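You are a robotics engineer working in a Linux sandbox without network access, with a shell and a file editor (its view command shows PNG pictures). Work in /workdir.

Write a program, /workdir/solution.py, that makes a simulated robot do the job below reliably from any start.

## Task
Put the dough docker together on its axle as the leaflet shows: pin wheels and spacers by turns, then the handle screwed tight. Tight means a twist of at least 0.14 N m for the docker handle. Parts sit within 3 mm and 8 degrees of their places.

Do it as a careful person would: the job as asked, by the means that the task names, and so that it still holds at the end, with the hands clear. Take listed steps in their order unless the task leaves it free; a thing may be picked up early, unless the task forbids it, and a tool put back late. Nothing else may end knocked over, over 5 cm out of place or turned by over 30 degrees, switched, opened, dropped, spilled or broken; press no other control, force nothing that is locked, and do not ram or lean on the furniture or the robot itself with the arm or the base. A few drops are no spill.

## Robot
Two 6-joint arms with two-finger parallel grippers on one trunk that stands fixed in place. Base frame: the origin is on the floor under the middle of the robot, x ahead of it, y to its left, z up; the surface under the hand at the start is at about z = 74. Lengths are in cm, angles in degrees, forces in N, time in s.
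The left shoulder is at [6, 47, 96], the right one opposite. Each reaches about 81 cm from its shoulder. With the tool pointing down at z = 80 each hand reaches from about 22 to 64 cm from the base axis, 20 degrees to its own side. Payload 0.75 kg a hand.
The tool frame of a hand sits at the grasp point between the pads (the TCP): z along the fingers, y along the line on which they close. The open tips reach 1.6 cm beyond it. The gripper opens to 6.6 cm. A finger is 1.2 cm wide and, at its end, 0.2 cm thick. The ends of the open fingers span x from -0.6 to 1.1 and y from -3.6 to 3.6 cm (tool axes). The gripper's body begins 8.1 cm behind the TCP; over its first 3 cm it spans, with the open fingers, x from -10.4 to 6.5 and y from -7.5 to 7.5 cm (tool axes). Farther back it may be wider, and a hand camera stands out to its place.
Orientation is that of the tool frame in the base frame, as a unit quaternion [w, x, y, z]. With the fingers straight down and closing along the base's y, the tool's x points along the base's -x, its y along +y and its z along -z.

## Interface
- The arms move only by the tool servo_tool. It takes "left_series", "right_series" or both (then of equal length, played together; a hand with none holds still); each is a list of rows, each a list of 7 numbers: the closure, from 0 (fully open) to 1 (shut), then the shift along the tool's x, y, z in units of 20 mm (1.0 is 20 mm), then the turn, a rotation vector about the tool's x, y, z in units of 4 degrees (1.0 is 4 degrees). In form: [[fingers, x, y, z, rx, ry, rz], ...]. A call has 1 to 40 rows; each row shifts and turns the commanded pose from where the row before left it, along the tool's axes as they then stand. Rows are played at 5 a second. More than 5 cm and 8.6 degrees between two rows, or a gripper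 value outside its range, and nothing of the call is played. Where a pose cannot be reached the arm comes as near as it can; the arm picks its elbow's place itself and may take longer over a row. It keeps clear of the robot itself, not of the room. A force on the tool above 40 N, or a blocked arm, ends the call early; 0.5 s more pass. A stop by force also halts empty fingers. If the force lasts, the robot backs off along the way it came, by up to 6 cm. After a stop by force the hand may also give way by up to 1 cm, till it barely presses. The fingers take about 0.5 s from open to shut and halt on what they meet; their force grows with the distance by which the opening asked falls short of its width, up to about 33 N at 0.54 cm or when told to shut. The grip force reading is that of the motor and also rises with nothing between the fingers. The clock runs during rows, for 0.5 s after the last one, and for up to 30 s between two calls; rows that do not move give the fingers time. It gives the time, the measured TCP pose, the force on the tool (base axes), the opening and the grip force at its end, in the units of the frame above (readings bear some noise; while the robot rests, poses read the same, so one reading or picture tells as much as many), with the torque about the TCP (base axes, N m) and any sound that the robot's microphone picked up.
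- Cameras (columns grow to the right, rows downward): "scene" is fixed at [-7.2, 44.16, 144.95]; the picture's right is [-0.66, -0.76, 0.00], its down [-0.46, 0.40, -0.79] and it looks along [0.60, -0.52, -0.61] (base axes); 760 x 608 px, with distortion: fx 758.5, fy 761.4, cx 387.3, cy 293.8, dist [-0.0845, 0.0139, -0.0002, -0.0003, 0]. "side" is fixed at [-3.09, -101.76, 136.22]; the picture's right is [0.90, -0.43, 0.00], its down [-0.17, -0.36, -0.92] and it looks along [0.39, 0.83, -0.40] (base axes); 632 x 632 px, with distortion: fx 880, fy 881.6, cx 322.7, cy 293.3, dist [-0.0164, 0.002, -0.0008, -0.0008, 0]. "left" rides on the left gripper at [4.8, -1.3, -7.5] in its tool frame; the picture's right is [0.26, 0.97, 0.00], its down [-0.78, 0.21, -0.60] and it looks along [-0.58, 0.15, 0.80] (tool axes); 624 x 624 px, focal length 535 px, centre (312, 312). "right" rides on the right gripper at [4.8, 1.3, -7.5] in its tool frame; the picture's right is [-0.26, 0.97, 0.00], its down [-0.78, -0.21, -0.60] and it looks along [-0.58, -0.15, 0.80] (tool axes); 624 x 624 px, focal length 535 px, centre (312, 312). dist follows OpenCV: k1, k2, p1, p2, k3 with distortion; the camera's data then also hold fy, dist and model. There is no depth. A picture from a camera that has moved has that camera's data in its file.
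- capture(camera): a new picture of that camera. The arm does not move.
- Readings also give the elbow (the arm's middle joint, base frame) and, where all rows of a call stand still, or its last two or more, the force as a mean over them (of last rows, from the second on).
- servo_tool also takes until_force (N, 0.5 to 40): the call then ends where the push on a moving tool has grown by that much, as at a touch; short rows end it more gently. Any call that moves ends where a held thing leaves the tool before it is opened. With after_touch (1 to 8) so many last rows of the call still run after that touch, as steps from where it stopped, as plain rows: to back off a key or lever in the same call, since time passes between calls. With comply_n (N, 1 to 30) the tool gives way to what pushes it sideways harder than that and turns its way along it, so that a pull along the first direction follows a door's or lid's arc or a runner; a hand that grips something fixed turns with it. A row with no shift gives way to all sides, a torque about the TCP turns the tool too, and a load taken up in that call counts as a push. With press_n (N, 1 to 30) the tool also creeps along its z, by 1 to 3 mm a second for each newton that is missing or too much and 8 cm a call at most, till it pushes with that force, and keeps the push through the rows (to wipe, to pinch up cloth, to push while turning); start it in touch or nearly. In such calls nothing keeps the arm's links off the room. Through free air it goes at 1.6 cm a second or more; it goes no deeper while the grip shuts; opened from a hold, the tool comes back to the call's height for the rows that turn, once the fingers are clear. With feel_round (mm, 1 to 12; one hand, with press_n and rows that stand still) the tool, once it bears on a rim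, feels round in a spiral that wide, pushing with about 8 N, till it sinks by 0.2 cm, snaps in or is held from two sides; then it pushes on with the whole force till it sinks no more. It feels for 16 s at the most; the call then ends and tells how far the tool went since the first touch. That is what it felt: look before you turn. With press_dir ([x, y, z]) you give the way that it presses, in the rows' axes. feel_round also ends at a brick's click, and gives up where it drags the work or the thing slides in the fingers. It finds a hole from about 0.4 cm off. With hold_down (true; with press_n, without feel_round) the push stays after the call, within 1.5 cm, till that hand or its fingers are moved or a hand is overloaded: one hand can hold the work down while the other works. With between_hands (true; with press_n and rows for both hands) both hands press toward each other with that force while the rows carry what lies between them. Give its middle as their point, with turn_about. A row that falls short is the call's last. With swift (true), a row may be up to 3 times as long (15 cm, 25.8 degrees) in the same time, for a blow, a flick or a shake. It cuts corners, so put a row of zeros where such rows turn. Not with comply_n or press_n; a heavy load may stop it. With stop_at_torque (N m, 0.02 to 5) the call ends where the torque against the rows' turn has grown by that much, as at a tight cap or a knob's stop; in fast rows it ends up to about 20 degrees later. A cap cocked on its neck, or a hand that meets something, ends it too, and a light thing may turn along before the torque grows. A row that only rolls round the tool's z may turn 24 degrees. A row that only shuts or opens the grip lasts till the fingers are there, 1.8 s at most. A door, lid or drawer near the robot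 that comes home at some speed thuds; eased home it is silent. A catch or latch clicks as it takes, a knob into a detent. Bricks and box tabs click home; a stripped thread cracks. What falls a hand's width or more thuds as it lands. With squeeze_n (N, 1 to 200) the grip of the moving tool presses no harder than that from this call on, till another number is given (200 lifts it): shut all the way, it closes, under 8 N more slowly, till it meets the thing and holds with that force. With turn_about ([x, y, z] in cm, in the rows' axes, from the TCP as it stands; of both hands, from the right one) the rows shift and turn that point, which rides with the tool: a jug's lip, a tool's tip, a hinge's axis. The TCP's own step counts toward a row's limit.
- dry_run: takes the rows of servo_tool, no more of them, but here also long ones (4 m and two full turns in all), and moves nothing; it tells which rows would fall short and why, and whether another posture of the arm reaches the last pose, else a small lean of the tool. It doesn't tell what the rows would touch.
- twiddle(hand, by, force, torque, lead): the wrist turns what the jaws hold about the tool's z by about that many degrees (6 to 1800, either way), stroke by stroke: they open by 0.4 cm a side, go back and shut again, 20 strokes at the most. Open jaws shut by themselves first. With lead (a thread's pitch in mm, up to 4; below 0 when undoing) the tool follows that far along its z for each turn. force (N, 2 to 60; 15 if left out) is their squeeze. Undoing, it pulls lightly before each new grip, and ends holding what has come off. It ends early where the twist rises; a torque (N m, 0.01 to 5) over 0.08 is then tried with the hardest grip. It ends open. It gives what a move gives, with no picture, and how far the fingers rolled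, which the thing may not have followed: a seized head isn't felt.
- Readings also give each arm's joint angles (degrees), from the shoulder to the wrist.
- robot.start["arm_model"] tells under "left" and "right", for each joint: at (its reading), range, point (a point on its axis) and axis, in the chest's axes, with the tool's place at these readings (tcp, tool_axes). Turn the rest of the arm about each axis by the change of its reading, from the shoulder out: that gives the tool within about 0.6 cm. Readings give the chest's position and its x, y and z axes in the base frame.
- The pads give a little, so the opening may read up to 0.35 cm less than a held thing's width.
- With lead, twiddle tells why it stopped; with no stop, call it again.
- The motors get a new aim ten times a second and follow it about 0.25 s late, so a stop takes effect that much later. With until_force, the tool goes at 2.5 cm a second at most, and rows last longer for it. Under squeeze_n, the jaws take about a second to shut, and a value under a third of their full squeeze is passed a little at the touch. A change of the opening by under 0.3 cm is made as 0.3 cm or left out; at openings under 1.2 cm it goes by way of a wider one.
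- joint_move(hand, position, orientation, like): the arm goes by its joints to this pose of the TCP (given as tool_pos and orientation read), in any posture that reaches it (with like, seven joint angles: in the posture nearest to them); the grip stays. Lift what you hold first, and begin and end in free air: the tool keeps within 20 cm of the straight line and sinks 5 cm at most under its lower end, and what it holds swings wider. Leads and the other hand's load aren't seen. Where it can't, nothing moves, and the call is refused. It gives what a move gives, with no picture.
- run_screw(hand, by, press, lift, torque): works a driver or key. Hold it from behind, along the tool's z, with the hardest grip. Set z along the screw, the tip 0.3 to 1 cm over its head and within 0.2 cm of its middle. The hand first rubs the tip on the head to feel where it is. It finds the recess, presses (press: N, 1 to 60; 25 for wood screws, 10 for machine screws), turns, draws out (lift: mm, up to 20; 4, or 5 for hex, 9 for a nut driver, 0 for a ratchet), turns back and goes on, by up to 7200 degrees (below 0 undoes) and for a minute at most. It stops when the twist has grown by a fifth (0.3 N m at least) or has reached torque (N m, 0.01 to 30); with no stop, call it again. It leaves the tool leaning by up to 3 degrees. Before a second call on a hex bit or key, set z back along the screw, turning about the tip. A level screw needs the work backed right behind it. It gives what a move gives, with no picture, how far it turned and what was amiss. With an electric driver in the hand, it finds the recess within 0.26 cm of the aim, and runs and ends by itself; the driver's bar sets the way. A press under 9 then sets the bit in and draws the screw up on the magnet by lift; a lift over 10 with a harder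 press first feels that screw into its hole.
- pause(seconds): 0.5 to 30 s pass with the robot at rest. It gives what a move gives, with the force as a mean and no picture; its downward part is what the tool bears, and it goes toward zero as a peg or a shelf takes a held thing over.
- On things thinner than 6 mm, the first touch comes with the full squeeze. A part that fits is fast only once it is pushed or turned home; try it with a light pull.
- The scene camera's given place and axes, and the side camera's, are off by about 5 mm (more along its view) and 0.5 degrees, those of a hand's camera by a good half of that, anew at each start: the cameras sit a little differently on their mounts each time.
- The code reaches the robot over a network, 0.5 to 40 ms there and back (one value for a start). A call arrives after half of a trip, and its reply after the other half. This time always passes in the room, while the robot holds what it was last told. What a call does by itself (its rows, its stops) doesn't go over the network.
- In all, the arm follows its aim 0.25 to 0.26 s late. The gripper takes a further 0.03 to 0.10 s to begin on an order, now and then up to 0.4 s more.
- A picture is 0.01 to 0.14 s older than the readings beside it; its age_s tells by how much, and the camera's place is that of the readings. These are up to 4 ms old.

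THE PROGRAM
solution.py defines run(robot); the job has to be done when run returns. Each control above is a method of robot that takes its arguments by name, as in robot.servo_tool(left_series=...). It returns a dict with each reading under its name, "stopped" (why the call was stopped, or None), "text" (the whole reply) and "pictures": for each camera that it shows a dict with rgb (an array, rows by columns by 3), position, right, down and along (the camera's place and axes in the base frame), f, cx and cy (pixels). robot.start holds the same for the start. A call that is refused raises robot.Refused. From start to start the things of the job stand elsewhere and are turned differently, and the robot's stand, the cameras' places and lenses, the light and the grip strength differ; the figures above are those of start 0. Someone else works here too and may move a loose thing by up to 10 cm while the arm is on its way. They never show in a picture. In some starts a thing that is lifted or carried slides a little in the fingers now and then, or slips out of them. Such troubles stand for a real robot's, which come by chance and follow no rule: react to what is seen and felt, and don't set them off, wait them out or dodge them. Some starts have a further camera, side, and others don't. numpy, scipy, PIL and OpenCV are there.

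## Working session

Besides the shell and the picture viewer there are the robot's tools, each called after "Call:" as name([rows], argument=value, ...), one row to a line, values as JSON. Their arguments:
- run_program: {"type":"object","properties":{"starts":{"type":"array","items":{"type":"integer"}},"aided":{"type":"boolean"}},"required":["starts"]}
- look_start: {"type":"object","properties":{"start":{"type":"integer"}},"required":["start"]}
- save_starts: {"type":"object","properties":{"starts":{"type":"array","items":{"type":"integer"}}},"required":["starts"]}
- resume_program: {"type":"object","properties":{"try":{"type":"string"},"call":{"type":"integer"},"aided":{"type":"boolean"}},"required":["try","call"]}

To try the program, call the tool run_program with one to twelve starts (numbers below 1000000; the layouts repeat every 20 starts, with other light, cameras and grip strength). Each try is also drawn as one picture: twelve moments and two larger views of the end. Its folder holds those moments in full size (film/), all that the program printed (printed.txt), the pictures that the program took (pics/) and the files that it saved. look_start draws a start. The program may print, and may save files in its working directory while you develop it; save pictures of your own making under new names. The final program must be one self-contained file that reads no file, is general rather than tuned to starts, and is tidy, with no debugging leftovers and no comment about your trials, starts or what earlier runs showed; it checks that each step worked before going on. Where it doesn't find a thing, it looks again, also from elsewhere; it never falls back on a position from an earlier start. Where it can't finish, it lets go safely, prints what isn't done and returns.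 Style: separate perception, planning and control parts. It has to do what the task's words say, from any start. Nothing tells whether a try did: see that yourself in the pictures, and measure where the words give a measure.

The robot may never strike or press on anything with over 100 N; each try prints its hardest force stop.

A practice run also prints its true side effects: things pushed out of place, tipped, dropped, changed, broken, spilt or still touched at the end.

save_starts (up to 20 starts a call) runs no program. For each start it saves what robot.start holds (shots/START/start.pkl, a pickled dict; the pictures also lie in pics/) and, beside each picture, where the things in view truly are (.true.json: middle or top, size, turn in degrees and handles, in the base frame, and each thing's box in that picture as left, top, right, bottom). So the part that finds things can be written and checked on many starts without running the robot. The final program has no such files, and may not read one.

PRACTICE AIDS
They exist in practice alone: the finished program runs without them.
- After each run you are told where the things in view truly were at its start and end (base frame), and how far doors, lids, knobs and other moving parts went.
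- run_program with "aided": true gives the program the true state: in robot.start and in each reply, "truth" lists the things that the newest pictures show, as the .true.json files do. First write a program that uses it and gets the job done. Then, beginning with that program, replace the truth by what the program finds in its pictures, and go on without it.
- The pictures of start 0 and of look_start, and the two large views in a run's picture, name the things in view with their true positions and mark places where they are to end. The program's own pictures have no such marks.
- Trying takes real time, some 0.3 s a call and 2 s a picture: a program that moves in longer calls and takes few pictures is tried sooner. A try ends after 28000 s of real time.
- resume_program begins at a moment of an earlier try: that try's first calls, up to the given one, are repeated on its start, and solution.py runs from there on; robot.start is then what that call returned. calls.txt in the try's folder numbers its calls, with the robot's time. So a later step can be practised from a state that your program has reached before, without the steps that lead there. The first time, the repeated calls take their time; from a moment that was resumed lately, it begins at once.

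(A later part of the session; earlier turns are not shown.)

```bash
cd /workdir && cat src/c_outline.py src/d_belief.py
```

```text
# ======================================================================================
# Perception: fitting shapes to the edges in a picture
# ======================================================================================


def sample(image, pixels):
    pixels = np.asarray(pixels, np.float32)
    return cv2.remap(image, pixels[..., 0], pixels[..., 1], cv2.INTER_LINEAR)


class Picture:
    """A picture with its lens and the edges in it."""

    def __init__(self, rgb, focal, centre, radial, screens):
        self.rgb, self.focal, self.centre, self.radial = rgb, focal, centre, radial
        self.screens = screens      # (solid, pose in the camera's frame) of what may stand in the way
        self.size = np.array(rgb.shape[1::-1])
        self.smooth = cv2.GaussianBlur(rgb, (0, 0), 0.9)
        gx = cv2.Sobel(self.smooth, cv2.CV_32F, 1, 0, scale=1 / 8)
        gy = cv2.Sobel(self.smooth, cv2.CV_32F, 0, 1, scale=1 / 8)
        self.tensor = np.dstack([(gx * gx).mean(2), (gx * gy).mean(2), (gy * gy).mean(2)])
        xx, xy, yy = self.tensor.transpose(2, 0, 1)
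        self.grain = float(np.sqrt(np.median(xx + yy))) + 0.3
        around = cv2.GaussianBlur(xx + yy, (0, 0), 2.0)
        self.directions = np.dstack([xx - yy, 2 * xy]) / (0.6 * (xx + yy + around) + 4 * self.grain ** 2)[..., None]

    @classmethod
    def of(cls, data):
        return cls(np.asarray(data["rgb"], np.float32), np.array([data["f"], data.get("fy", data["f"])]),
                   np.array([data["cx"], data["cy"]]) - 0.5, np.array(data.get("dist", (0, 0)), float)[:2], [])

    def halved(self):
        return Picture(cv2.resize(self.rgb, None, fx=0.5, fy=0.5, interpolation=cv2.INTER_AREA),
                       self.focal / 2, (self.centre - 0.5) / 2, self.radial, self.screens)

    def coarse(self, depth):
        """The picture, shrunk till it has at most 18 pixels to the cm at this depth."""
        return self if self.focal[0] / max(depth, 7.5) < 18 else self.halved.coarse(depth)

    def colours(self, points):
        """Hue, saturation and value where some rows of points (camera frame) fall."""
        return cv2.cvtColor(sample(self.smooth, self.project(points)), cv2.COLOR_RGB2HSV).transpose(2, 0, 1)

    def paper_value(self):
        """A brightness between that of the table and that of paper."""
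        _, saturation, value = cv2.cvtColor(self.smooth[::4, ::4], cv2.COLOR_RGB2HSV).transpose(2, 0, 1)
        return max(125.0, 1.5 * np.percentile(np.append(value[saturation < 0.33], 0), 40))

    def project(self, points):
        flat = points[..., :2] / np.maximum(points[..., 2:], 0.5)
        r2 = np.minimum((flat ** 2).sum(-1, keepdims=True), 1.5)
        return flat * (1 + self.radial[0] * r2 + self.radial[1] * r2 ** 2) * self.focal + self.centre

    def contains(self, pixels, border=3):
        return ((pixels >= border) & (pixels <= self.size - 1 - border)).all(axis=-1)

    def shows(self, points):
        """Which points (camera frame) are within the picture and behind none of its screens."""
        seen = self.contains(self.project(points)) & (points[:, 2] > 1)
        for solid, pose in self.screens:
            back = inverse(pose)
            seen[seen] = ~solid.hides(apply(back, points[seen]), back[:3, 3], 0.06)
        return seen


class Outline:
    """Points along the lines of a shape that a picture would show at a pose in the camera's frame."""

    def __init__(self, picture, shape, pose, count=500):
        self.picture = picture
        eye = inverse(pose)[:3, 3]
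        lines = [solid.silhouette(eye) for solid in shape.solids] + list(shape.creases)
        starts = np.vstack([line[:-1] for line in lines])
        steps = np.vstack([np.diff(line, axis=0) for line in lines])
        line_of = np.concatenate([np.full(len(line) - 1, i) for i, line in enumerate(lines)])
        lengths = np.linalg.norm(unit(starts + steps - eye) - unit(starts - eye), axis=1) * picture.focal[0] + 1e-9
        ends = np.cumsum(lengths)
        for spacing in (ends[-1] / count, ends[-1] / count / 5):
            marks = np.arange(0.5, ends[-1], max(2.0, spacing))
            piece = np.searchsorted(ends, marks)
            points = starts[piece] + steps[piece] * (1 - (ends[piece] - marks) / lengths[piece])[:, None]
            seen = np.ones(len(points), bool)
            for solid in shape.solids:
                seen[seen] = ~solid.hides(points[seen], eye, -0.015)
            own = seen.sum()
            seen[seen] = picture.shows(apply(pose, points[seen]))
            if spacing < 2 or seen.sum() > own / 3:
                break
        self.share = seen.sum() / max(own, 1)
        self.points, self.tangents = points[seen], unit(steps[piece][seen])
        self.outer = line_of[piece][seen] < len(shape.solids)
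        self.scant = len(self.points) < 12

    def pixels(self, pose):
        """Where the points fall, and the lines' normals there (outward on silhouettes)."""
        at = self.picture.project(apply(pose, self.points))
        along = unit(self.picture.project(apply(pose, self.points + 0.01 * self.tangents)) - at)
        return at, np.c_[along[:, 1], -along[:, 0]]

    def agreement(self, pose, shifts=np.zeros((1, 3))):
        """For each small shift of the pose and each point, how well an edge there runs along the line."""
        at, normals = self.pixels(pose)
        flow = self.picture.project(apply(pose, self.points) + 0.1 * np.eye(3)[:, None]) - at
        found = sample(self.picture.directions, at + np.tensordot(shifts / 0.1, flow, 1))
        doubled = np.c_[normals[:, 0] ** 2 - normals[:, 1] ** 2, 2 * normals[:, 0] * normals[:, 1]]
        return np.einsum("spk,pk->sp", found, doubled.astype(np.float32))

    def edges(self, pose, reach):
        """The likeliest edge on each point's normal: its place, the normal and a weight."""
        at, normals = self.pixels(pose)
        offsets = np.arange(-reach - 0.5, reach + 0.6, 0.5)
        xx, xy, yy = sample(self.picture.tensor, at[:, None] + normals[:, None] * offsets[:, None]).transpose(2, 0, 1)
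        nx, ny = normals[:, :1], normals[:, 1:]
        across = np.maximum(xx * nx * nx + 2 * xy * nx * ny + yy * ny * ny, 1e-6)
        strength = ndimage.gaussian_filter1d(np.sqrt(across), 0.8, axis=1)
        quality = (across / (xx + yy + 1e-6)) ** 3 * strength / (strength + 5 * self.picture.grain)
        peaks = (strength[:, 1:-1] > strength[:, :-2]) & (strength[:, 1:-1] >= strength[:, 2:])
        merit = peaks * (quality * np.exp(-(offsets / reach) ** 2))[:, 1:-1]
        rows, best = np.arange(len(at)), merit.argmax(axis=1) + 1
        before, peak, after = (strength[rows, best + k] for k in (-1, 0, 1))
        fine = np.clip(0.25 * (after - before) / np.maximum(2 * peak - before - after, 1e-6), -0.25, 0.25)
        return at + normals * (offsets[best] + fine)[:, None], normals, quality[rows, best] * (merit.max(axis=1) > 0)


@dataclass
class Fit:
    """A shape's pose in the camera's frame. The edges alone ask that root @ nudge + rest be zero."""
    pose: np.ndarray
    score: float = 0.0
    share: float = 0.0
    root: np.ndarray = None
    rest: np.ndarray = None


def square_grid(reach, step):
    span = np.arange(-int(reach / step), int(reach / step) + 1) * step
    return np.stack(np.meshgrid(span, span, [0.0]), -1).reshape(-1, 3)


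def slide(picture, shape, pose, shifts):
    """The best of some shifts of a shape from a pose."""
    outline = Outline(picture, shape, pose, 160)
    if outline.scant or not len(shifts):
        return Fit(pose)
    scores = outline.agreement(pose, shifts).mean(axis=1)
    return Fit(nudged(pose, shifts[scores.argmax()]), float(scores.max()), outline.share)


def refine(picture, shape, pose, expected, spread, reaches):
    """Draws a shape's outline onto the nearest edges; the pose is held to the expected one by its covariance."""
    stiffness = np.zeros((7, 7))
    stiffness[:6, :6], stiffness[6, 6] = np.linalg.inv(spread), 1 / 0.3 ** 2
    for reach in reaches:
        outline = Outline(picture, shape, pose)
        if outline.scant:
            return Fit(pose)
        edges, normals, quality = outline.edges(pose, reach)
        swell = 0.0     # silhouettes may seem some tenths of a pixel too fat or too thin
        for _ in range(4):
            def gaps(d):
                return ((picture.project(apply(nudged(pose, d[:3], d[3:]), outline.points)) - edges) * normals).sum(1)
            gap, slope = jacobian(gaps, 6)
            slope = np.c_[slope, outline.outer]
            weight = quality / (1 + ((gap + swell * outline.outer) / (0.3 * reach)) ** 2) ** 2 / (0.5 * reach) ** 2
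            hessian, gradient = slope.T @ (slope * weight[:, None]), slope.T @ (weight * gap)
            step = -np.linalg.solve(hessian + stiffness, gradient + stiffness @ np.r_[difference(pose, expected), 0])
            pose, swell = nudged(pose, step[:3], step[3:6]), step[6]
    gradient += hessian[:, :6] @ step[:6]
    coupling = hessian[:6, 6] / (hessian[6, 6] + stiffness[6, 6])
    root = np.linalg.cholesky(hessian[:6, :6] - np.outer(coupling, hessian[6, :6]) + 1e-6 * np.eye(6)).T
    rest = np.linalg.solve(root.T, gradient[:6] - coupling * gradient[6])
    return Fit(pose, float(outline.agreement(pose).mean()), outline.share, root, rest)


def spread_of(shift, turn):
    return np.diag(np.r_[np.ones(3) * shift, np.ones(3) * turn] ** 2)


def guesses(outline, pose, spread, most):
    """Poses that span the likely changes of an outline's form, and sideways shifts that span the rest."""
    at, normals = outline.pixels(pose)
    flow = jacobian(lambda d: outline.pixels(nudged(pose, d[:3], d[3:]))[0].ravel(), 6)[1]
    root = np.linalg.cholesky(spread)
    drift = np.linalg.lstsq(flow[:, :2], flow @ root, rcond=None)[0]
    warp = np.einsum("pk,pkd->pd", normals, (flow @ root - flow[:, :2] @ drift).reshape(-1, 2, 6))
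    _, sizes, ways = np.linalg.svd(warp / np.sqrt(len(at)), full_matrices=False)
    for spacing in 1.4 * 1.15 ** np.arange(30):
        steps = np.maximum(spacing / (sizes[:4] + 1e-6), 0.35)
        grid = np.array(list(itertools.product(*(np.arange(-(2.8 // step), 2.8 // step + 1) * step for step in steps))))
        grid = grid[np.linalg.norm(grid, axis=1) < 2.9]
        if len(grid) <= most:
            break
    pixel = np.sqrt(len(at)) / norm(flow[:, 0])
    shifts = square_grid(min(3 * np.linalg.norm(drift, 2) + 3 * pixel, 60 * pixel), 1.5 * pixel)
    root[:2] -= drift
    return [nudged(pose, d[:3], d[3:]) for d in grid @ ways[:4] @ root.T], shifts


def locate(picture, shape, expected, spread, most=30):
    """The best fit of a shape that is expected at a pose with some covariance, from at most so many guesses."""
    outline = Outline(picture.coarse(expected[2, 3]), shape, expected, 160)
    if outline.scant:
        return Fit(expected)
    poses, shifts = guesses(outline, expected, spread, most)
    fits = [slide(outline.picture, shape, pose, shifts) for pose in poses]
    for level, count, reaches in ((outline.picture, 3 + most // 30, (4, 2.5)), (picture, 2, (6, 4, 2.5, 2))):
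        best = sorted(fits, key=lambda fit: -fit.score)[:count]
        fits = [refine(level, shape, fit.pose, expected, 2 * spread, reaches) for fit in best]
    return max(fits, key=lambda fit: fit.score)


# ======================================================================================
# Perception: what is believed about the hands, the cameras and the things
# ======================================================================================


class Belief:
    """One Gaussian over the corrections to all poses, so that each sighting also calibrates the arm."""

    def __init__(self):
        self.mean, self.cov = np.zeros(0), np.zeros((0, 0))

    def allot(self, count):
        self.mean, self.cov = np.pad(self.mean, (0, count)), np.pad(self.cov, (0, count))
        return np.arange(len(self.mean) - count, len(self.mean))

    def forget(self, slots, spread, keep=0.0):
        self.mean[slots] *= keep
        self.cov[slots] *= keep
        self.cov[:, slots] *= keep
        self.cov[slots, slots] += (1 - keep ** 2) * np.square(spread)

    def relation(self, frame, seen_from, values):
        """One frame's pose within another, and its slope with respect to the corrections."""
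        slots = np.union1d(frame.depends_on(), seen_from.depends_on())
        scatter = np.eye(len(values))[slots]

        def relative(change):
            return inverse(seen_from.pose_at(values + change @ scatter)) @ frame.pose_at(values + change @ scatter)
        pose = relative(np.zeros(len(slots)))
        return pose, jacobian(lambda change: difference(relative(change), pose), len(slots))[1] @ scatter

    def expect(self, frame, camera):
        pose, slope = self.relation(frame, camera, self.mean)
        return pose, slope @ self.cov @ slope.T

    def absorb(self, frame, camera, fit, doubt, gate=np.inf):
        """Takes in a fit whose own error has the covariance doubt, unless it is more surprising than the gate."""
        values, noise = self.mean, 2 * np.eye(6) + fit.root @ doubt @ fit.root.T
        for _ in range(2):
            pose, slope = self.relation(frame, camera, values)
            slope = fit.root @ slope
            miss = fit.root @ difference(pose, fit.pose) + fit.rest + slope @ (self.mean - values)
            weights = np.linalg.inv(slope @ self.cov @ slope.T + noise)
            gain = self.cov @ slope.T @ weights
            values = self.mean - gain @ miss
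        self.surprise = miss @ weights @ miss
        if miss @ weights @ miss > gate:
            return False
        shrink = np.eye(len(values)) - gain @ slope
        self.mean, self.cov = values, shrink @ self.cov @ shrink.T + gain @ noise @ gain.T
        return True


class Frame:
    """A rough pose, in the room or on a hand, with a correction that the belief keeps."""

    def __init__(self, belief, pose, spread, parent=None):
        self.belief, self.slots = belief, belief.allot(6)
        self.put(pose, spread, parent)

    def put(self, pose, spread, parent=None):
        self.rough, self.parent = pose, parent
        self.belief.forget(self.slots, spread)

    def depends_on(self):
        return np.r_[self.slots, self.parent.depends_on()] if self.parent else self.slots

    def local_at(self, values):
        return nudged(self.rough, *values[self.slots].reshape(2, 3))

    def pose_at(self, values):
        return self.parent.pose_at(values) @ self.local_at(values) if self.parent else self.local_at(values)

    @property
    def local(self):
        return self.local_at(self.belief.mean)

    @property
    def pose(self):
        return self.pose_at(self.belief.mean)

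    @property
    def place(self):
        return self.pose[:3, 3]


class Hand:
    """Where a tool truly is: its joints and its base are off by a fixed part and one that varies with posture."""
    FIXED = (0.7, 0.7, 0.7, 2.0, 2.0, 2.0, 0.3, 0.3, 0.3)
    VARYING = (0.1, 0.1, 0.1, 0.35, 0.35, 0.35)

    def __init__(self, belief, chain, joints):
        self.belief, self.chain, self.joints, self.pictured_at = belief, chain, joints, joints
        self.fixed, self.varying = belief.allot(9), belief.allot(6)
        belief.forget(self.fixed, self.FIXED)
        belief.forget(self.varying, self.VARYING)

    def catch_up(self):
        """Lets the varying errors fade by the way that the joints have come since the last picture."""
        way = norm(self.joints - self.pictured_at)
        self.belief.forget(self.varying, self.VARYING, np.exp(-way / 600 - (way / 70) ** 2))
        self.pictured_at = self.joints

    def depends_on(self):
        return np.r_[self.fixed, self.varying]

    def errors(self, values):
        return values[self.fixed[:6]] + values[self.varying], values[self.fixed[6:]]

    def pose_at(self, values):
        offsets, shift = self.errors(values)
        return nudged(self.chain.forward(self.joints + offsets), shift)

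    @property
    def pose(self):
        return self.pose_at(self.belief.mean)

    def posture(self, joints):
        """The tool's true pose and the joints' places at these joint readings."""
        offsets, shift = self.errors(self.belief.mean)
        tool, points, _ = self.chain.frames(joints + offsets)
        return nudged(tool, shift), points + shift

    def joints_for(self, pose, seed=None):
        """The joint readings at which the tool truly has this pose, or None."""
        offsets, shift = self.errors(self.belief.mean)
        joints = self.chain.solve(nudged(pose, -shift), (self.joints if seed is None else seed) + offsets)
        return None if joints is None else joints - offsets
```

```bash
cd /workdir && cat src/e_scene.py src/f_planning.py
```

```text
# ======================================================================================
# Perception: the scene
# ======================================================================================

WORK_AREA = (np.arange(17.5, 75, 5), np.arange(-67.5, 50, 5))   # the middles of the cells that are searched
CELL = square_grid(2.6, 0.2)


class Thing(Frame):
    def __init__(self, belief, kind, pose, spread, parent=None):
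        super().__init__(belief, pose, spread, parent)
        self.kind = kind

    @property
    def toppled(self):
        return lean(self.pose) > 50

    @property
    def ground(self):
        """The height of the surface round a part that lies loose."""
        upness = abs(self.pose[2, 2])
        lowest = self.place[2] - self.kind.half * upness - self.kind.width / 2 * np.sqrt(max(1 - upness ** 2, 0))
        return lowest - COLLAR_RISE * (lowest > BOARD_HEIGHT + COLLAR_RISE / 2)


class Camera(Frame):
    """A camera in the room or on an arm. One on an arm finds its own place from the fingers in its picture."""

    def __init__(self, belief, data, arm=None):
        pose = make_pose(data["position"], nearest_rotation(np.c_[data["right"], data["down"], data["along"]]))
        self.arm = arm
        if not arm:
            super().__init__(belief, pose, [0.6] * 3 + [0.6] * 3)
            return
        super().__init__(belief, inverse(arm.tool) @ pose, [0.3] * 3 + [0.4] * 3, arm.hand)
        fit = locate(Picture.of(data), finger_edges(arm.width), *belief.expect(arm.hand, self))
        if fit.score > 0.4:
            belief.absorb(arm.hand, self, fit, spread_of(0.02, 0.4))


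class Scene:
    """What is known of the things: the stand with its axle, the loose parts, the held one and those on the axle."""

    def __init__(self, robot, belief, arms):
        self.robot, self.belief = robot, belief
        self.cameras = {name: Camera(belief, data, arms.get(name)) for name, data in robot.start["pictures"].items()}
        self.stand = self.axle = self.held = None
        self.loose, self.stack = [], []

    def view(self, name):
        return View(self, self.cameras[name], Picture.of(self.robot.capture(camera=name)["pictures"][name]))

    def things(self):
        return [thing for thing in (self.stand, self.axle, self.held, *self.stack, *self.loose) if thing]

    def missing(self, kind):
        return (STAND, *ORDER).count(kind) - sum(thing.kind is kind for thing in self.things())

    def add(self, thing):
        if thing.kind is STAND:
            self.stand, self.axle = thing, Thing(self.belief, AXLE, np.eye(4), np.zeros(6), thing)
            self.stir()
        else:
            self.loose.append(thing)

    def stir(self):
        """Allows for the play of the axle in its socket and of the parts on it, after they were touched."""
        self.belief.forget(self.axle.slots, [0.06, 0.06, 0.02, 0.2, 0.2, 2.0], keep=0.6)
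        for part in self.stack:
            self.belief.forget(part.slots, [0.08, 0.08, 0.03, 0.4, 0.4, 3.0], keep=0.6)

    def seat(self, kind):
        """How high above the axle's tip the middle of the next part comes to rest."""
        return sum(2 * part.kind.half for part in self.stack) + kind.half - ROD_LENGTH

    def cylinders(self, spared=None):
        """Pose, radius and half height of cylinders that enclose what stands, or may stand, on the table."""
        if not self.stand:
            return [(make_pose([50, 0, TABLE_HEIGHT]), 100.0, AXLE_LENGTH)]
        found = [(part.pose, part.kind.radius, part.kind.half) for part in self.loose + self.stack
                 if part is not spared]
        for top, radius in ((0, 0.4), (-ROD_LENGTH, 1.7), (-16.1, 3.6)):
            half = (AXLE_LENGTH + top) / 2
            found.append((self.stand.pose @ make_pose(UP * (top - half)), radius, half))
        return found


class View:
    """One picture of the scene, in which known things are sighted and new ones searched for."""

    def __init__(self, scene, camera, picture):
        self.scene, self.belief, self.camera, self.picture = scene, scene.belief, camera, picture
        self.fingers = finger_solids(camera.arm.width) if camera.arm else []
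        self.least_score = 0.5 if camera.arm else 0.42
        if camera.arm:
            camera.arm.hand.catch_up()

    def screen_all_but(self, spared):
        into_camera = inverse(self.camera.pose)
        self.picture.screens[:] = [(finger, inverse(self.camera.local)) for finger in self.fingers] + [
            (thing.kind.bulk, into_camera @ thing.pose) for thing in self.scene.things()
            if thing is not spared and not (thing.kind is AXLE and thing.parent is spared)]

    def convincing(self, kind, fit):
        patch = apply(fit.pose, kind.patch)
        patch = patch[self.picture.shows(patch)]
        coloured = len(patch) < 2 or kind.colour(*self.picture.colours(patch[None])).mean() >= 0.5
        return fit.score > self.least_score and coloured

    def absorb(self, thing, fit, gate):
        """Takes in a fit. Its size, and so its distance, is less sure than the rest, and a round thing's turn is void."""
        along_ray = np.r_[fit.pose[:3, 3] * (0.015 if thing.kind is AXLE else 0.005), 0, 0, 0]
        about_axis = np.r_[0, 0, 0, fit.pose[:3, 2] * (0 if thing.kind.period else 30)]
        doubt = spread_of(0.015 + 0.0005 * fit.pose[2, 3], 0.4 + 0.02 * fit.pose[2, 3])
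        doubt += np.outer(along_ray, along_ray) + np.outer(about_axis, about_axis)
        return self.belief.absorb(thing, self.camera, fit, doubt, gate)

    def share(self, thing):
        """How much of a thing's outline this picture should show."""
        self.screen_all_but(thing)
        return Outline(self.picture, thing.kind.shape, inverse(self.camera.pose) @ thing.pose, 160).share

    def sight(self, thing, most=30):
        """Looks for a thing where it is believed to be, and corrects the belief; tells whether it is there."""
        self.screen_all_but(thing)
        expected, spread = self.belief.expect(thing, self.camera)
        fit = locate(self.picture, thing.kind.shape, expected, spread + spread_of(0.1, 0.7), most)
        return self.convincing(thing.kind, fit) and self.absorb(thing, fit, gate=40)

    def sight_axle(self):
        """Sights the axle and the topmost wheel on it; tells whether the place of the tip is confirmed."""
        wheels = [part for part in self.scene.stack if part.kind is WHEEL][-1:]
        return any([self.share(thing) > least and self.sight(thing)
                    for thing, least in zip([self.scene.axle] + wheels, (0.03, 0.25))])

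    def sight_seated(self, kind, spin=None):
        """Looks for the next part in its seat on the axle, and adds it to the stack if it is there."""
        height = HANDLE_CAUGHT if kind is HANDLE else self.scene.seat(kind)
        spread = [0.1, 0.1, 0.25 if kind is HANDLE else 0.04, 1.0, 1.0, 1 + kind.period / (4 if spin is None else 15)]
        part = Thing(self.belief, kind, upright(UP * height, spin or 0.0), spread, self.scene.axle)
        if self.sight(part, 90):
            self.scene.stack.append(part)
            self.sight_axle()
        return part in self.scene.stack

    def scan(self, kind, toppled):
        """Rough fits of a kind in each cell of the work area, where the picture has its colour."""
        into_camera = inverse(self.camera.pose)
        shifts = CELL @ into_camera[:3, :3].T
        rests = kind.rests(toppled)
        for x, y in itertools.product(*WORK_AREA):
            for pose in into_camera @ make_pose([x, y, 0]) @ rests:
                if pose[2, 3] < 8 or not self.picture.contains(self.picture.project(apply(pose, kind.patch[0])), -30):
                    break
                likely = kind.colour(*self.picture.colours(apply(pose, kind.patch) + shifts[:, None])).mean(axis=1)
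                if likely.max() < 0.3:
                    break
                if likely.max() > 0.8:
                    yield slide(self.picture.coarse(pose[2, 3]), kind.shape, pose, shifts[likely > 0.8])

    def on_paper(self, kind, fit):
        around = apply(make_pose(fit.pose[:3, 3]), ring(1.5 * kind.radius + 0.5, 0, 24))
        _, saturation, value = self.picture.colours(around[None])
        return np.mean((saturation < 0.33) & (value > self.picture.paper_value)) > 0.5

    def candidates(self, kind, toppled):
        """Convincing fits of a kind that are none of the known things, the best first."""
        self.screen_all_but(None)
        taken = [apply(inverse(self.camera.pose), thing.place) for thing in self.scene.things() if thing.kind is kind]
        fits = []
        for rough in sorted(self.scan(kind, toppled), key=lambda fit: -fit.score):
            place = rough.pose[:3, 3]
            if rough.score < 0.15 or len(fits) >= self.scene.missing(kind) + 5:
                break
            if rough.share > 0.6 and all(norm(place - other) > kind.radius for other in taken):
                taken.append(place)
                along_ray = np.r_[1.5 * unit(place), 0, 0, 0]
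                spread = spread_of(0.2, 6.0 if toppled else 3.0) + np.outer(along_ray, along_ray)
                fits.append(locate(self.picture, kind.shape, rough.pose, spread))
        return sorted((fit for fit in fits if fit.share > 0.6 and self.convincing(kind, fit)
                       and not self.on_paper(kind, fit)), key=lambda fit: -fit.score)

    def search(self, kind, toppled=False):
        """Adds to the scene what the picture shows of the missing things of a kind."""
        if self.scene.missing(kind) <= 0:
            return
        for fit in self.candidates(kind, toppled)[:self.scene.missing(kind)]:
            pose = self.camera.pose @ fit.pose
            if not toppled:
                pose = upright([*pose[:2, 3], kind.rests(False)[0][2, 3]], bearing(pose[:, 0]))
            level = [0.1, 0.1, 0.1] if kind is STAND else [1.2, 5.0, 5.0]
            thing = Thing(self.belief, kind, pose, [5.0, 5.0, *level, 10.0 if kind.period or toppled else 0.1])
            if self.absorb(thing, fit, gate=30):
                self.scene.add(thing)

    def take_stock(self):
        """Sights the loose things in view, drops those that are gone and searches for the missing ones."""
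        if self.scene.stand and self.share(self.scene.stand) > 0.5:
            self.sight(self.scene.stand)
        for part in list(self.scene.loose):
            share = self.share(part) if self.camera.arm or part.kind is not HANDLE else 0
            if share > 0.6 and not self.sight(part) and share > 0.95 and self.camera.arm:
                self.scene.loose.remove(part)
        for kind in (STAND, WHEEL, SPACER):
            self.search(kind)
        if self.camera.arm:     # from afar, the wooden handle does not stand out against its board
            self.search(HANDLE)


# ======================================================================================
# Planning
# ======================================================================================


def tool_axes(heading, pitch):
    """The axes of a tool that points down, raised by the pitch toward the heading, with its camera behind."""
    return rotation(UP * heading) @ rotation([0, -pitch, 0]) @ np.diag([-1.0, 1.0, -1.0])


def heading_of(tool):
    return bearing(np.cross(tool[:3, 1], UP))


def backed(tool, distance):
    return tool @ make_pose([0, 0, -distance])


def gripping(grip, heading, pitch):
    """The tool's pose in the frame of the part that it grips."""
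    return make_pose(UP * grip.height, tool_axes(heading, pitch)) @ make_pose([-PAD_MIDDLE, 0, grip.depth - TIP_REACH])


def row_of_balls(start, end, count):
    """Balls (x, y, z, radius) evenly spaced from one to another."""
    return np.linspace(np.array(start, float), np.array(end, float), count)


@functools.lru_cache(maxsize=None)
def gripper_balls(width):
    """Balls that fill the gripper, in the tool's axes."""
    balls = [row_of_balls((x, -6.3, -9.4, 1.5), (x, 6.3, -9.4, 1.5), 7) for x in (-2, 0, 2)]
    balls += [row_of_balls((0, 0, -13, 3.4), (0, 0, -20, 4.2), 3),
              row_of_balls((-9, 0, -12.4, 3), (-5, 0, -13.4, 2), 3),
              row_of_balls((5.5, -1.5, -8.4, 1.2), (5.5, 1.5, -8.4, 1.2), 2)]
    for side in (-1, 1):
        balls += [row_of_balls((PAD_MIDDLE, side * (width / 2 + 0.5), -0.2, 0.6),
                               (x, side * (width / 2 + 1.9), -5.8, 1.4), 4) for x in (-2.3, 2.8)]
        balls.append((PAD_MIDDLE, side * (width / 2 + 0.1), TIP_REACH - 0.5, 0.5))
    return np.vstack(balls)


def strain(joints):
    """How near a posture comes to a singular one or to the joints' ends; infinite if it is too near."""
    if joints is None:
        return np.inf
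    _, shoulder, elbow, forearm, wrist, roll = joints
    if not (-70 < shoulder < 68 and 12 < elbow < 165 and abs(forearm) < 120 and 14 < wrist < 122 and abs(roll) < 165):
        return np.inf
    near = np.maximum([(38 - elbow) / 14, (32 - wrist) / 10, (wrist - 105) / 12], 0)
    return float(near @ near + (forearm / 50) ** 2 + (roll / 100) ** 2)


@dataclass
class Choice:
    cost: float
    plan: object


def cheapest(choices):
    best = min(choices, key=lambda choice: choice.cost, default=None)
    return best if best and np.isfinite(best.cost) else None


class Planner:
    """Chooses postures and paths for one arm that keep clear of the things, the table and the other arm."""
    APPROACH = 4.5      # the fingers come at a part along their length from so far
    LIFT = 2.5          # takes a part off its peg
    HOVER = 2.2         # between a part and the axle's tip while both are looked at
    STROKE = 90
    PITCHES = (0, 8, 15, 22, 30, 35, 40, 45)
    PLATFORM = np.array([11.3, -12.0])      # the front edge of the robot's stand, ahead of and above a shoulder
    PARKED = np.array([0.0, -28.0, 123.0, 0.0, 65.0, 0.0])

    def __init__(self, scene, arm):
        self.scene, self.arm, self.hand = scene, arm, arm.hand
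        self.camera, self.shoulder = scene.cameras[arm.name], arm.chain.shoulder

    def outward(self, place):
        return bearing(place - self.shoulder)

    def reach(self, tool):
        """The elbow-up posture that gives the tool this pose, or None."""
        chain = self.arm.chain
        sense, swing = chain.axes[0, 2], self.outward(apply(tool, chain.wrist))
        return self.hand.joints_for(tool, np.array([sense * swing, 20, 80, 0, 60, sense * wrap(swing - heading_of(tool))]))

    @staticmethod
    def balls(arm, joints, width):
        tool, points = arm.hand.posture(joints)
        gripper = gripper_balls(round(width, 1))
        return tool, np.vstack([np.c_[apply(tool, gripper[:, :3]), gripper[:, 3]],
                                row_of_balls((*points[4], 4.0), (*points[2], 4.5), 8)])

    def clearance(self, joints, width=OPENING, spared=None, load=None, other=PARKED):
        """The least gap between the arm, with its load, and all but the spared thing and the ground under it."""
        tool, balls = self.balls(self.arm, joints, width)
        if load:
            balls = np.vstack([balls, np.pad(apply(tool @ load.local, load.kind.bulk.points), ((0, 0), (0, 1)))])
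        centres, radii = balls[:, :3], balls[:, 3]
        gaps = [np.where((radii < 1) & bool(spared), np.inf, centres[:, 2] - BOARD_HEIGHT),
                ((centres - self.shoulder)[:, ::2] - self.PLATFORM).max(axis=1)]
        for pose, radius, half in self.scene.cylinders(spared):
            local = apply(inverse(pose), centres)
            outside = np.c_[np.hypot(local[:, 0], local[:, 1]) - radius, np.abs(local[:, 2]) - half]
            gaps.append(np.hypot(*np.maximum(outside, 0).T) + np.minimum(outside.max(axis=1), 0))
        others = self.balls(self.arm.other, other, OPENING)[1]
        gaps.append((cdist(centres, others[:, :3]) - others[:, 3] - 2.5).min(axis=1))
        return float((np.min(gaps, axis=0) - radii).min())

    def effort(self, tools, least=0.5, **room):
        """The cost of the worst of some poses; infinite if one is out of reach or has less than the least gap."""
        worst = 0.0
        for tool in tools:
            joints = self.reach(tool)
            gap = self.clearance(joints, **room) if np.isfinite(strain(joints)) else -np.inf
            if gap < least:
                return np.inf
            worst = max(worst, strain(joints) + max(least + 1.2 - gap, 0) ** 2)
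        return worst

    def detours(self, joints):
        """Postures higher up and nearer to the shoulder than the given one."""
        tool = self.hand.posture(joints)[0]
        inward = -rotation(UP * self.outward(tool[:3, 3]))[:, 0]
        for rise, pull in ((4, 0), (9, 2), (3, 9), (15, 4), (10, 14), (21, 7), (27, 12)):
            raised = self.reach(nudged(tool, UP * rise + inward * pull))
            if raised is not None:
                raised[3:] = joints[3], np.clip(joints[4] + np.sum(joints[1:3] - raised[1:3]), 24, 115), joints[5]
                if np.isfinite(strain(raised)):
                    yield raised

    def path(self, goal):
        """The shortest way found to a posture on which the gaps widen with the distance from both ends, or None."""
        ends = [self.arm.joints, goal]
        gap = functools.partial(self.clearance, width=self.arm.width, load=self.scene.held, other=self.arm.other.joints)
        places = np.array([self.hand.posture(joints)[0][:3, 3] for joints in ends])
        end_gaps = np.array([gap(joints) for joints in ends])

        def roomy(joints, widening):
            distances = np.linalg.norm(places - self.hand.posture(joints)[0][:3, 3], axis=1)
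            return gap(joints) >= min(1 + 10 * widening, *(end_gaps - 0.3 + widening * distances))
        vias = [[[]] + [[via] for via in self.detours(joints)] for joints in ends]
        routes = sorted(([ends[0], *first, *second, goal] for first, second in itertools.product(*vias)),
                        key=lambda route: np.linalg.norm(np.diff(route, axis=0)[:, :3], axis=1).sum())
        for widening, route in itertools.product((0.2, 0.03), routes):
            if all(roomy(joints, widening) for a, b in itertools.pairwise(route)
                   for joints in np.linspace(a, b, int(norm((b - a) / [1.5, 2, 2, 5, 4, 8])) + 2)):
                return route[1:]
        return None

    def viewpoint(self, place, distance, best_pitch=0):
        """The best pose of the tool for its camera to see a place from about so far."""
        choices = []
        for pitch, turn, stretch in itertools.product((0, 12, 24, 36, 48), (0, -25, 25), (1.0, 1.25, 1.5)):
            axes = tool_axes(self.outward(place) + turn, pitch)
            tool = make_pose(place - axes @ apply(self.camera.local, unit([0, -0.2, 1]) * distance * stretch), axes)
            cost = self.effort([tool], least=2.5) + ((pitch - best_pitch) / 20) ** 2 + (turn / 25) ** 2 + 6 * stretch
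            choices.append(Choice(cost, tool))
        return cheapest(choices)

    def grasps(self, part, grip, pitch):
        """The choices of a tool's pose, in a part's frame, for one grip and pitch."""
        for heading in np.arange(grip.turn, 360, part.kind.period or 15):
            grasp = gripping(grip, heading, pitch)
            tool = part.pose @ grasp
            tips = apply(tool, np.vstack([finger_corners(side, part.kind.width + 1, 0) for side in (-1, 1)]))
            if abs(wrap(heading_of(tool) - self.outward(part.place))) < 100 and tips[:, 2].min() > part.ground + 0.03:
                tools = [tool, backed(tool, self.APPROACH), nudged(tool, UP * self.LIFT)]
                yield Choice(self.effort(tools, spared=part), grasp)

    def on_axle(self, hold, spin, height):
        """The tool's pose that has a held part on the axle's line, its middle so high above the tip."""
        return self.scene.axle.pose @ upright(UP * height, spin) @ inverse(hold)

    def threading(self, kind, hold):
        """The best spin to put a held part on the axle with; each wheel's pins go over the last one's gaps."""
        first = kind.period / 2 * sum(part.kind is kind for part in self.scene.stack)
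        choices = []
        for spin in np.arange(0, 360, kind.period if kind is WHEEL else 15) + first:
            tools = [self.on_axle(hold, spin, height + self.HOVER) for height in (kind.half, self.scene.seat(kind))]
            turn = wrap(heading_of(tools[0]) - self.outward(self.scene.axle.place))
            if abs(turn) < 40:
                choices.append(Choice(self.effort(tools, least=0.2, width=kind.width) + (turn / 40) ** 2, spin))
        return cheapest(choices)

    def lookouts(self, part, spin):
        """Poses from which the camera sees the axle's tip past a held part: beside the tip, then over it."""
        over = self.on_axle(part.local, spin, part.kind.half + self.HOVER)
        aside = rotation(UP * heading_of(over)) @ [-3.5, 3 * np.sign(self.camera.local[1, 3]), -0.6]
        return [tool for tool in (nudged(over, aside), over) if np.isfinite(strain(self.reach(tool)))]

    def release_height(self, part, spin):
        """How near to its seat the hand can bring a held part."""
        for height in self.scene.seat(part.kind) + np.arange(0.1, self.HOVER, 0.4):
            if np.isfinite(self.effort([self.on_axle(part.local, spin, height)], least=0.2, width=part.kind.width)):
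                return height
        return self.scene.seat(part.kind) + self.HOVER

    def pick(self, part):
        """The best grasp of a part with which it can also be put on the axle."""
        choices = []
        for rank, grip in enumerate(part.kind.grips):
            for pitch in self.PITCHES:
                onward = self.threading(part.kind, inverse(gripping(grip, grip.turn, pitch)))
                if onward and (grasp := cheapest(self.grasps(part, grip, pitch))):
                    grasp.cost += onward.cost + rank + ((pitch - part.kind.pitch) / 15) ** 2
                    choices.append(grasp)
            if choices and cheapest(choices).cost < rank + 2.5:
                break
        return cheapest(choices)

    def screwing(self):
        """The best hold for turning the handle on the axle, with the middle of a stroke at a spin of zero."""
        outward = self.outward(self.scene.axle.place) - bearing(self.scene.axle.pose[:, 0])
        choices = []
        for pitch, turn in itertools.product(self.PITCHES, (0, -15, 15)):
            hold = inverse(gripping(HANDLE.grips[0], outward + turn, pitch))
            tools = [self.on_axle(hold, share * self.STROKE, HANDLE_CAUGHT) for share in (-0.56, 0, 0.56)]
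            tools += [backed(tool, self.APPROACH) for tool in tools]
            choices.append(Choice(self.effort(tools, spared=self.scene.stack[-1]) + (pitch / 15) ** 2, hold))
        return cheapest(choices)
```

```bash
cd /workdir && cat dev/harness.py dev/lib.py dev/mk.sh dev/rep.sh dev/y1.py dev/yaws.py dev/s3.py; nproc; free -g
```

```text
# ---- development harness (logging only) ----
import pickle,time,traceback,builtins
np.set_printoptions(precision=2,suppress=True,linewidth=220)
_TN={'pin wheel':'pin wheel','spacer':'spacer','handle':'docker handle',"axle's stand":'docker axle','axle':'docker axle'}
class _H: n=0; pics=[]; calls=[]; f=None; truth=[]; job=None; t0=time.time(); last=None
def _log(*a): builtins.print(_H.n,*a,file=_H.f,flush=True)
def print(*a): _log('PRINT',*a); builtins.print(_H.n,*a)
class _Spy:
    def __init__(s,r): s.r=r; s.start=r.start; s.Refused=r.Refused
    def __getattr__(s,name):
        def f(**a):
            r=getattr(s.r,name)(**a); _H.n+=1; _H.calls.append((name,a,{k:v for k,v in r.items() if k!='pictures'}))
            if name=='capture':
                d=dict(r['pictures'][a['camera']]); d.pop('rgb'); _H.pics.append(dict(n=_H.n,cam=a['camera'],data=d,fits=[])); _H.truth=r.get('truth') or []
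            else:
                _H.time=r['time']; extra=[l for l in r['text'].split('\n') if not l.startswith(('time:','left_','right_','chest','left joints','right joints'))]
                if extra: _log('  !!',extra)
            return r
        return f
def _wrap(cls,name,after=None,before=None):
    o=getattr(cls,name)
    def w(s,*a,**k):
        n=_H.n
        if before: before(s,*a,**k)
        r=o(s,*a,**k)
        if after: after(s,r,n,*a,**k)
        return r
    setattr(cls,name,w)
def _true(t):
    c=[e for e in _H.truth if e['name']==_TN[t.kind.name]]
    if not c: return ''
    e=min(c,key=lambda e:norm(e['centre']-t.place)); return f"TRUE {e['centre']} {e['yaw']} {e['tilt']}"
def _conv(s,r,n,kind,fit): _H.last=fit; s.belief.surprise=-1; _H.pics[-1]['fits'].append((kind.name,fit.pose,fit.score,bool(r)))
def _desc(t): return f"{t.place} lean {lean(t.pose):.1f} yaw {bearing(t.pose[:,0]):.1f}"
_wrap(View,'convincing',_conv)
_wrap(View,'__init__',lambda s,r,n,*a:_H.pics[-1].update(pose=s.camera.pose,mount=s.camera.local,width=s.camera.arm.width if s.camera.arm else None))
_wrap(View,'sight',lambda s,r,n,t,most=30:_log('   see' if r else '   NOT',_H.pics[-1]['cam'],t.kind.name,'held' if t is s.scene.held else 'loose' if t in s.scene.loose else 'fixed','%.2f sh %.2f sur %.0f'%(_H.last.score,_H.last.share,s.belief.surprise),_desc(t),_true(t)))
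_wrap(View,'candidates',lambda s,r,n,k,tp:r and _log('   cand',_H.pics[-1]['cam'],k.name,tp,[round(f.score,2) for f in r]))
_wrap(Scene,'add',lambda s,r,n,t:_log('   add',t.kind.name,_desc(t),_true(t)))
_wrap(Arm,'settle',lambda s,r,n,goal,*a,**k:_log('   settle',_H.n-n,r,difference(s.tool,goal)))
_wrap(Arm,'glide',lambda s,r,n,goal,*a,**k:_log('   glide',r,difference(s.tool,goal),'F',s.force,'w',s.width))
_wrap(Arm,'sink',lambda s,r,n,pt,lv,*a:_log('   sink',_H.n-n,apply(s.tool,pt)-_H.job.scene.axle.place,'F',s.force),lambda s,pt,lv,*a:_log('   from',apply(s.tool,pt)-_H.job.scene.axle.place,'F',s.force))
_wrap(Arm,'shut',lambda s,r,n,*a:_log('   shut',s.width))
_wrap(Planner,'path',lambda s,r,n,g:_log('   path',s.arm.name,None if r is None else [s.hand.posture(q)[0][:3,3].round().astype(int).tolist() for q in r],g.round()))
_wrap(Worker,'pick_up',None,lambda s,p,g:_log('PICK',s.arm.name,p.kind.name,_desc(p),'pitch %.0f'%(180-lean(g)),'turn %.0f'%wrap(heading_of(p.pose@g)-s.planner.outward(p.place)),'real %.0f'%(time.time()-_H.t0)))
_wrap(Worker,'try_threading',lambda s,r,n,spin,aim:_log('THREAD',s.scene.held.kind.name,r,aim,apply(inverse(s.scene.axle.pose)@s.scene.held.pose,-UP*s.scene.held.kind.half)))
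_wrap(Worker,'swing',lambda s,r,n,hold,a,b,h,**k:k and _log('  stroke',r,'%.1f %.1f'%(a,s.spin_of(hold)),'T',s.arm.torque,'F',s.arm.force,s.arm.width))
_wrap(Worker,'tighten',lambda s,r,n,hold,fr:_log('TIGHTEN',r,'friction %.2f'%fr,[c[2][s.arm.name+'_ft_torque'][2] for c in _H.calls[n:]],'%.1f'%s.spin_of(hold)))
_wrap(Job,'__init__',lambda s,r,n,*a:setattr(_H,'job',s))
_run=run
def run(robot):
    _H.f=open('log.txt','w'); c0=time.process_time()
    try: _run(_Spy(robot))
    except Exception: _log(traceback.format_exc()); raise
    finally:
        _log('END robot time',getattr(_H,'time',0),'real %.0f cpu %.0f'%(time.time()-_H.t0,time.process_time()-c0),'pics',len(_H.pics))
        pickle.dump(dict(start=robot.start,pics=_H.pics,calls=_H.calls),open('log.pkl','wb'))
import glob,pickle,sys,time
sys.path.insert(0,'/workdir/dev')
exec(compile(''.join(open(f).read() for f in sorted(glob.glob('/workdir/src/*.py'))),'/workdir/dev/all.py','exec'))
open('/workdir/dev/all.py','w').write(''.join(open(f).read() for f in sorted(glob.glob('/workdir/src/*.py'))))
from truth import truth
from mos import mosaic
np.set_printoptions(precision=2,suppress=True,linewidth=220)
from scipy.spatial.transform import Rotation as Rot
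def toolpose(r,h):
    q=r[h+'_orientation']; return make_pose(r[h+'_tool_pos'],Rot.from_quat([*q[1:],q[0]]).as_matrix())
def draw(pic,items,k=2,crop=True,pad=25):
    im=cv2.resize(pic.rgb.astype(np.uint8),None,fx=k,fy=k,interpolation=cv2.INTER_CUBIC); P=[]
    for sh,pose in items:
        o=Outline(pic,sh,pose)
        if len(o.points)==0: continue
        at,n=o.pixels(pose); a=o.agreement(pose)[0]; P.append(at)
        for p,s,nn in zip(at,a,n):
            q=((p+.5)*k-.5); cv2.circle(im,tuple(np.round(q*16).astype(int)),14,(0,255,0) if s>.4 else (0,0,255),-1,cv2.LINE_AA,4)
    if crop and P:
        P=np.vstack(P); c=(P.min(0)+P.max(0))/2; r=(P.max(0)-P.min(0)).max()/2+pad; lo=np.maximum(c-r,0)*k; hi=(c+r)*k
        im=im[int(lo[1]):int(hi[1]),int(lo[0]):int(hi[0])]
    return np.ascontiguousarray(im)

class Fake:
    Refused=RuntimeError
    def __init__(s,st): s.start=st
    def capture(s,camera): return s.start
def world(s):
    st=pickle.load(open(f'/workdir/shots/{s}/start.pkl','rb')) if isinstance(s,int) else s
    r=Fake(st); b=Belief(); arms={h:Arm(r,h,b) for h in HANDS}; arms['left'].other=arms['right']; arms['right'].other=arms['left']
    return Scene(r,b,arms),arms
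TN={'pin wheel':'pin wheel','spacer':'spacer','handle':'docker handle',"axle's stand":'docker axle','axle':'docker axle'}
cd /workdir; if [ "$1" = final ]; then cat src/*.py > solution.py; else cat src/*.py dev/harness.py ${1:+dev/$1.py} > solution.py; fi; python3 -m py_compile solution.py
for r in /workdir/runs/$1*; do echo "== ${r##*/}"; grep -E "NOT (left|right)|!!|PRINT|THREAD.*False|TIGHTEN|END|Error" $r/log.txt | grep -v -e "torque grew" -e "is put together" | cut -c1-${2:-170}; done
def _run(robot):
    job=Job(robot); w=job.workers[1]; job.workers[0].park(); a=w.arm
    home=w.planner.reach(make_pose([38,-25,112],tool_axes(35,15)))
    def rep(tag,step,rows,n=20,rest=1):
        a.follow([home-np.sign(step)*3,home]); Q=[a.joints]
        for i in range(n): a.step([np.array(step)/rows]*rows,rest=rest); Q.append(a.joints)
        D=np.diff(Q,axis=0); builtins.print(tag,'mean',D.mean(0),'sd',D.std(0)); _log(tag,'\n',D.T)
    if robot.start['right_tool_pos'][1]*100%2<1 or 1:
        k=[t for t in robot.start['truth'] if t['name']=='docker axle'][0]['centre'][1]>-3
    if k:
        rep('all.3',[.3,.3,.3,.3,-.3,.3],1); rep('all.3/5',[.3,.3,.3,.3,-.3,.3],5); rep('all.3/15',[.3,.3,.3,.3,-.3,.3],15,12)
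    else:
        rep('roll',[0,0,0,0,0,.3],1,12); rep('wrist',[0,0,0,0,.3,0],1); rep('sh',[0,.25,0,0,0,0],1); rep('sh/6',[0,.25,0,0,0,0],6); rep('sh rest0',[0,.25,0,0,0,0],1,rest=0)
import pickle,sys,glob,numpy as np
for run in sys.argv[1:]:
  for d in sorted(glob.glob(f'/workdir/runs/{run}*')):
    L=pickle.load(open(d+'/log.pkl','rb')); last=None; print(d[-12:],end=': ')
    for n,(c,a,r) in enumerate(L['calls'],1):
        if c=='capture':
            T=r['truth']; A=[t for t in L['start']['truth'] if t['name']=='docker axle'][0]
            W=sorted([t for t in T if t['name']=='pin wheel' and np.hypot(*(np.array(t['centre'])-A['centre'])[:2])<.4 and t['centre'][2]<93],key=lambda t:t['centre'][2])
            y={round((t['centre'][2]-83.1)/2.4):0 for t in W}
            for t in W: k=round((t['centre'][2]-83.1)/2.4); y[k]=int((t['yaw']-15*k+15)%30-15)
            for t in T:
                if t['name']=='docker axle': y['a']=int(t['yaw']+90)
            y={**(last or {}),**y}
            if y!=last: print(n,' '.join(f'{k}:{v}' for k,v in y.items() if (last or {}).get(k)!=v),end=' | ')
            last=y
    print()
from lib import *
import multiprocessing as mp
cv2.setNumThreads(1)
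def one(s):
    t0=time.time(); sc,arms=world(s); T=truth(s); out=[]
    oc=View.candidates; cv=View.convincing; log=[]
    def conv(self,kind,fit):
        r=cv(self,kind,fit)
        p=(self.camera.pose@fit.pose)[:3,3]; e=min(norm(p[:2]-t['centre'][:2]) for t in T[TN[kind.name]])
        log.append((kind.name[:1],fit.score,e,r,self.on_paper(kind,fit),fit.share)); return r
    View.convincing=conv
    for c in sys.argv[1].split(','):
        if c in sc.cameras:
            log.clear(); sc.view(c).take_stock()
            out.append(c+' '+' '.join('%s[%.2f/%.2f]'%(k,min([l[1] for l in log if l[0]==k and l[2]<2.5],default=0),max([l[1] for l in log if l[0]==k and l[2]>=2.5 and not l[4] and l[5]>.6],default=0)) for k in 'apsh'))
    View.convincing=cv
    E=[min(norm(t.place[:2]-x['centre'][:2]) for x in T[TN[t.kind.name]]) for t in sc.things()]
    return f"{s} miss {[sc.missing(k) for k in(STAND,WHEEL,SPACER,HANDLE)]} err {max(E):.1f} t {time.time()-t0:.0f} "+' | '.join(out)
for l in mp.Pool(2).imap(one,eval(sys.argv[2])): print(l,flush=True)
2
               total        used        free      shared  buff/cache   available
Mem:               3           0           3           0           0           3
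Swap:              0           0           0
```

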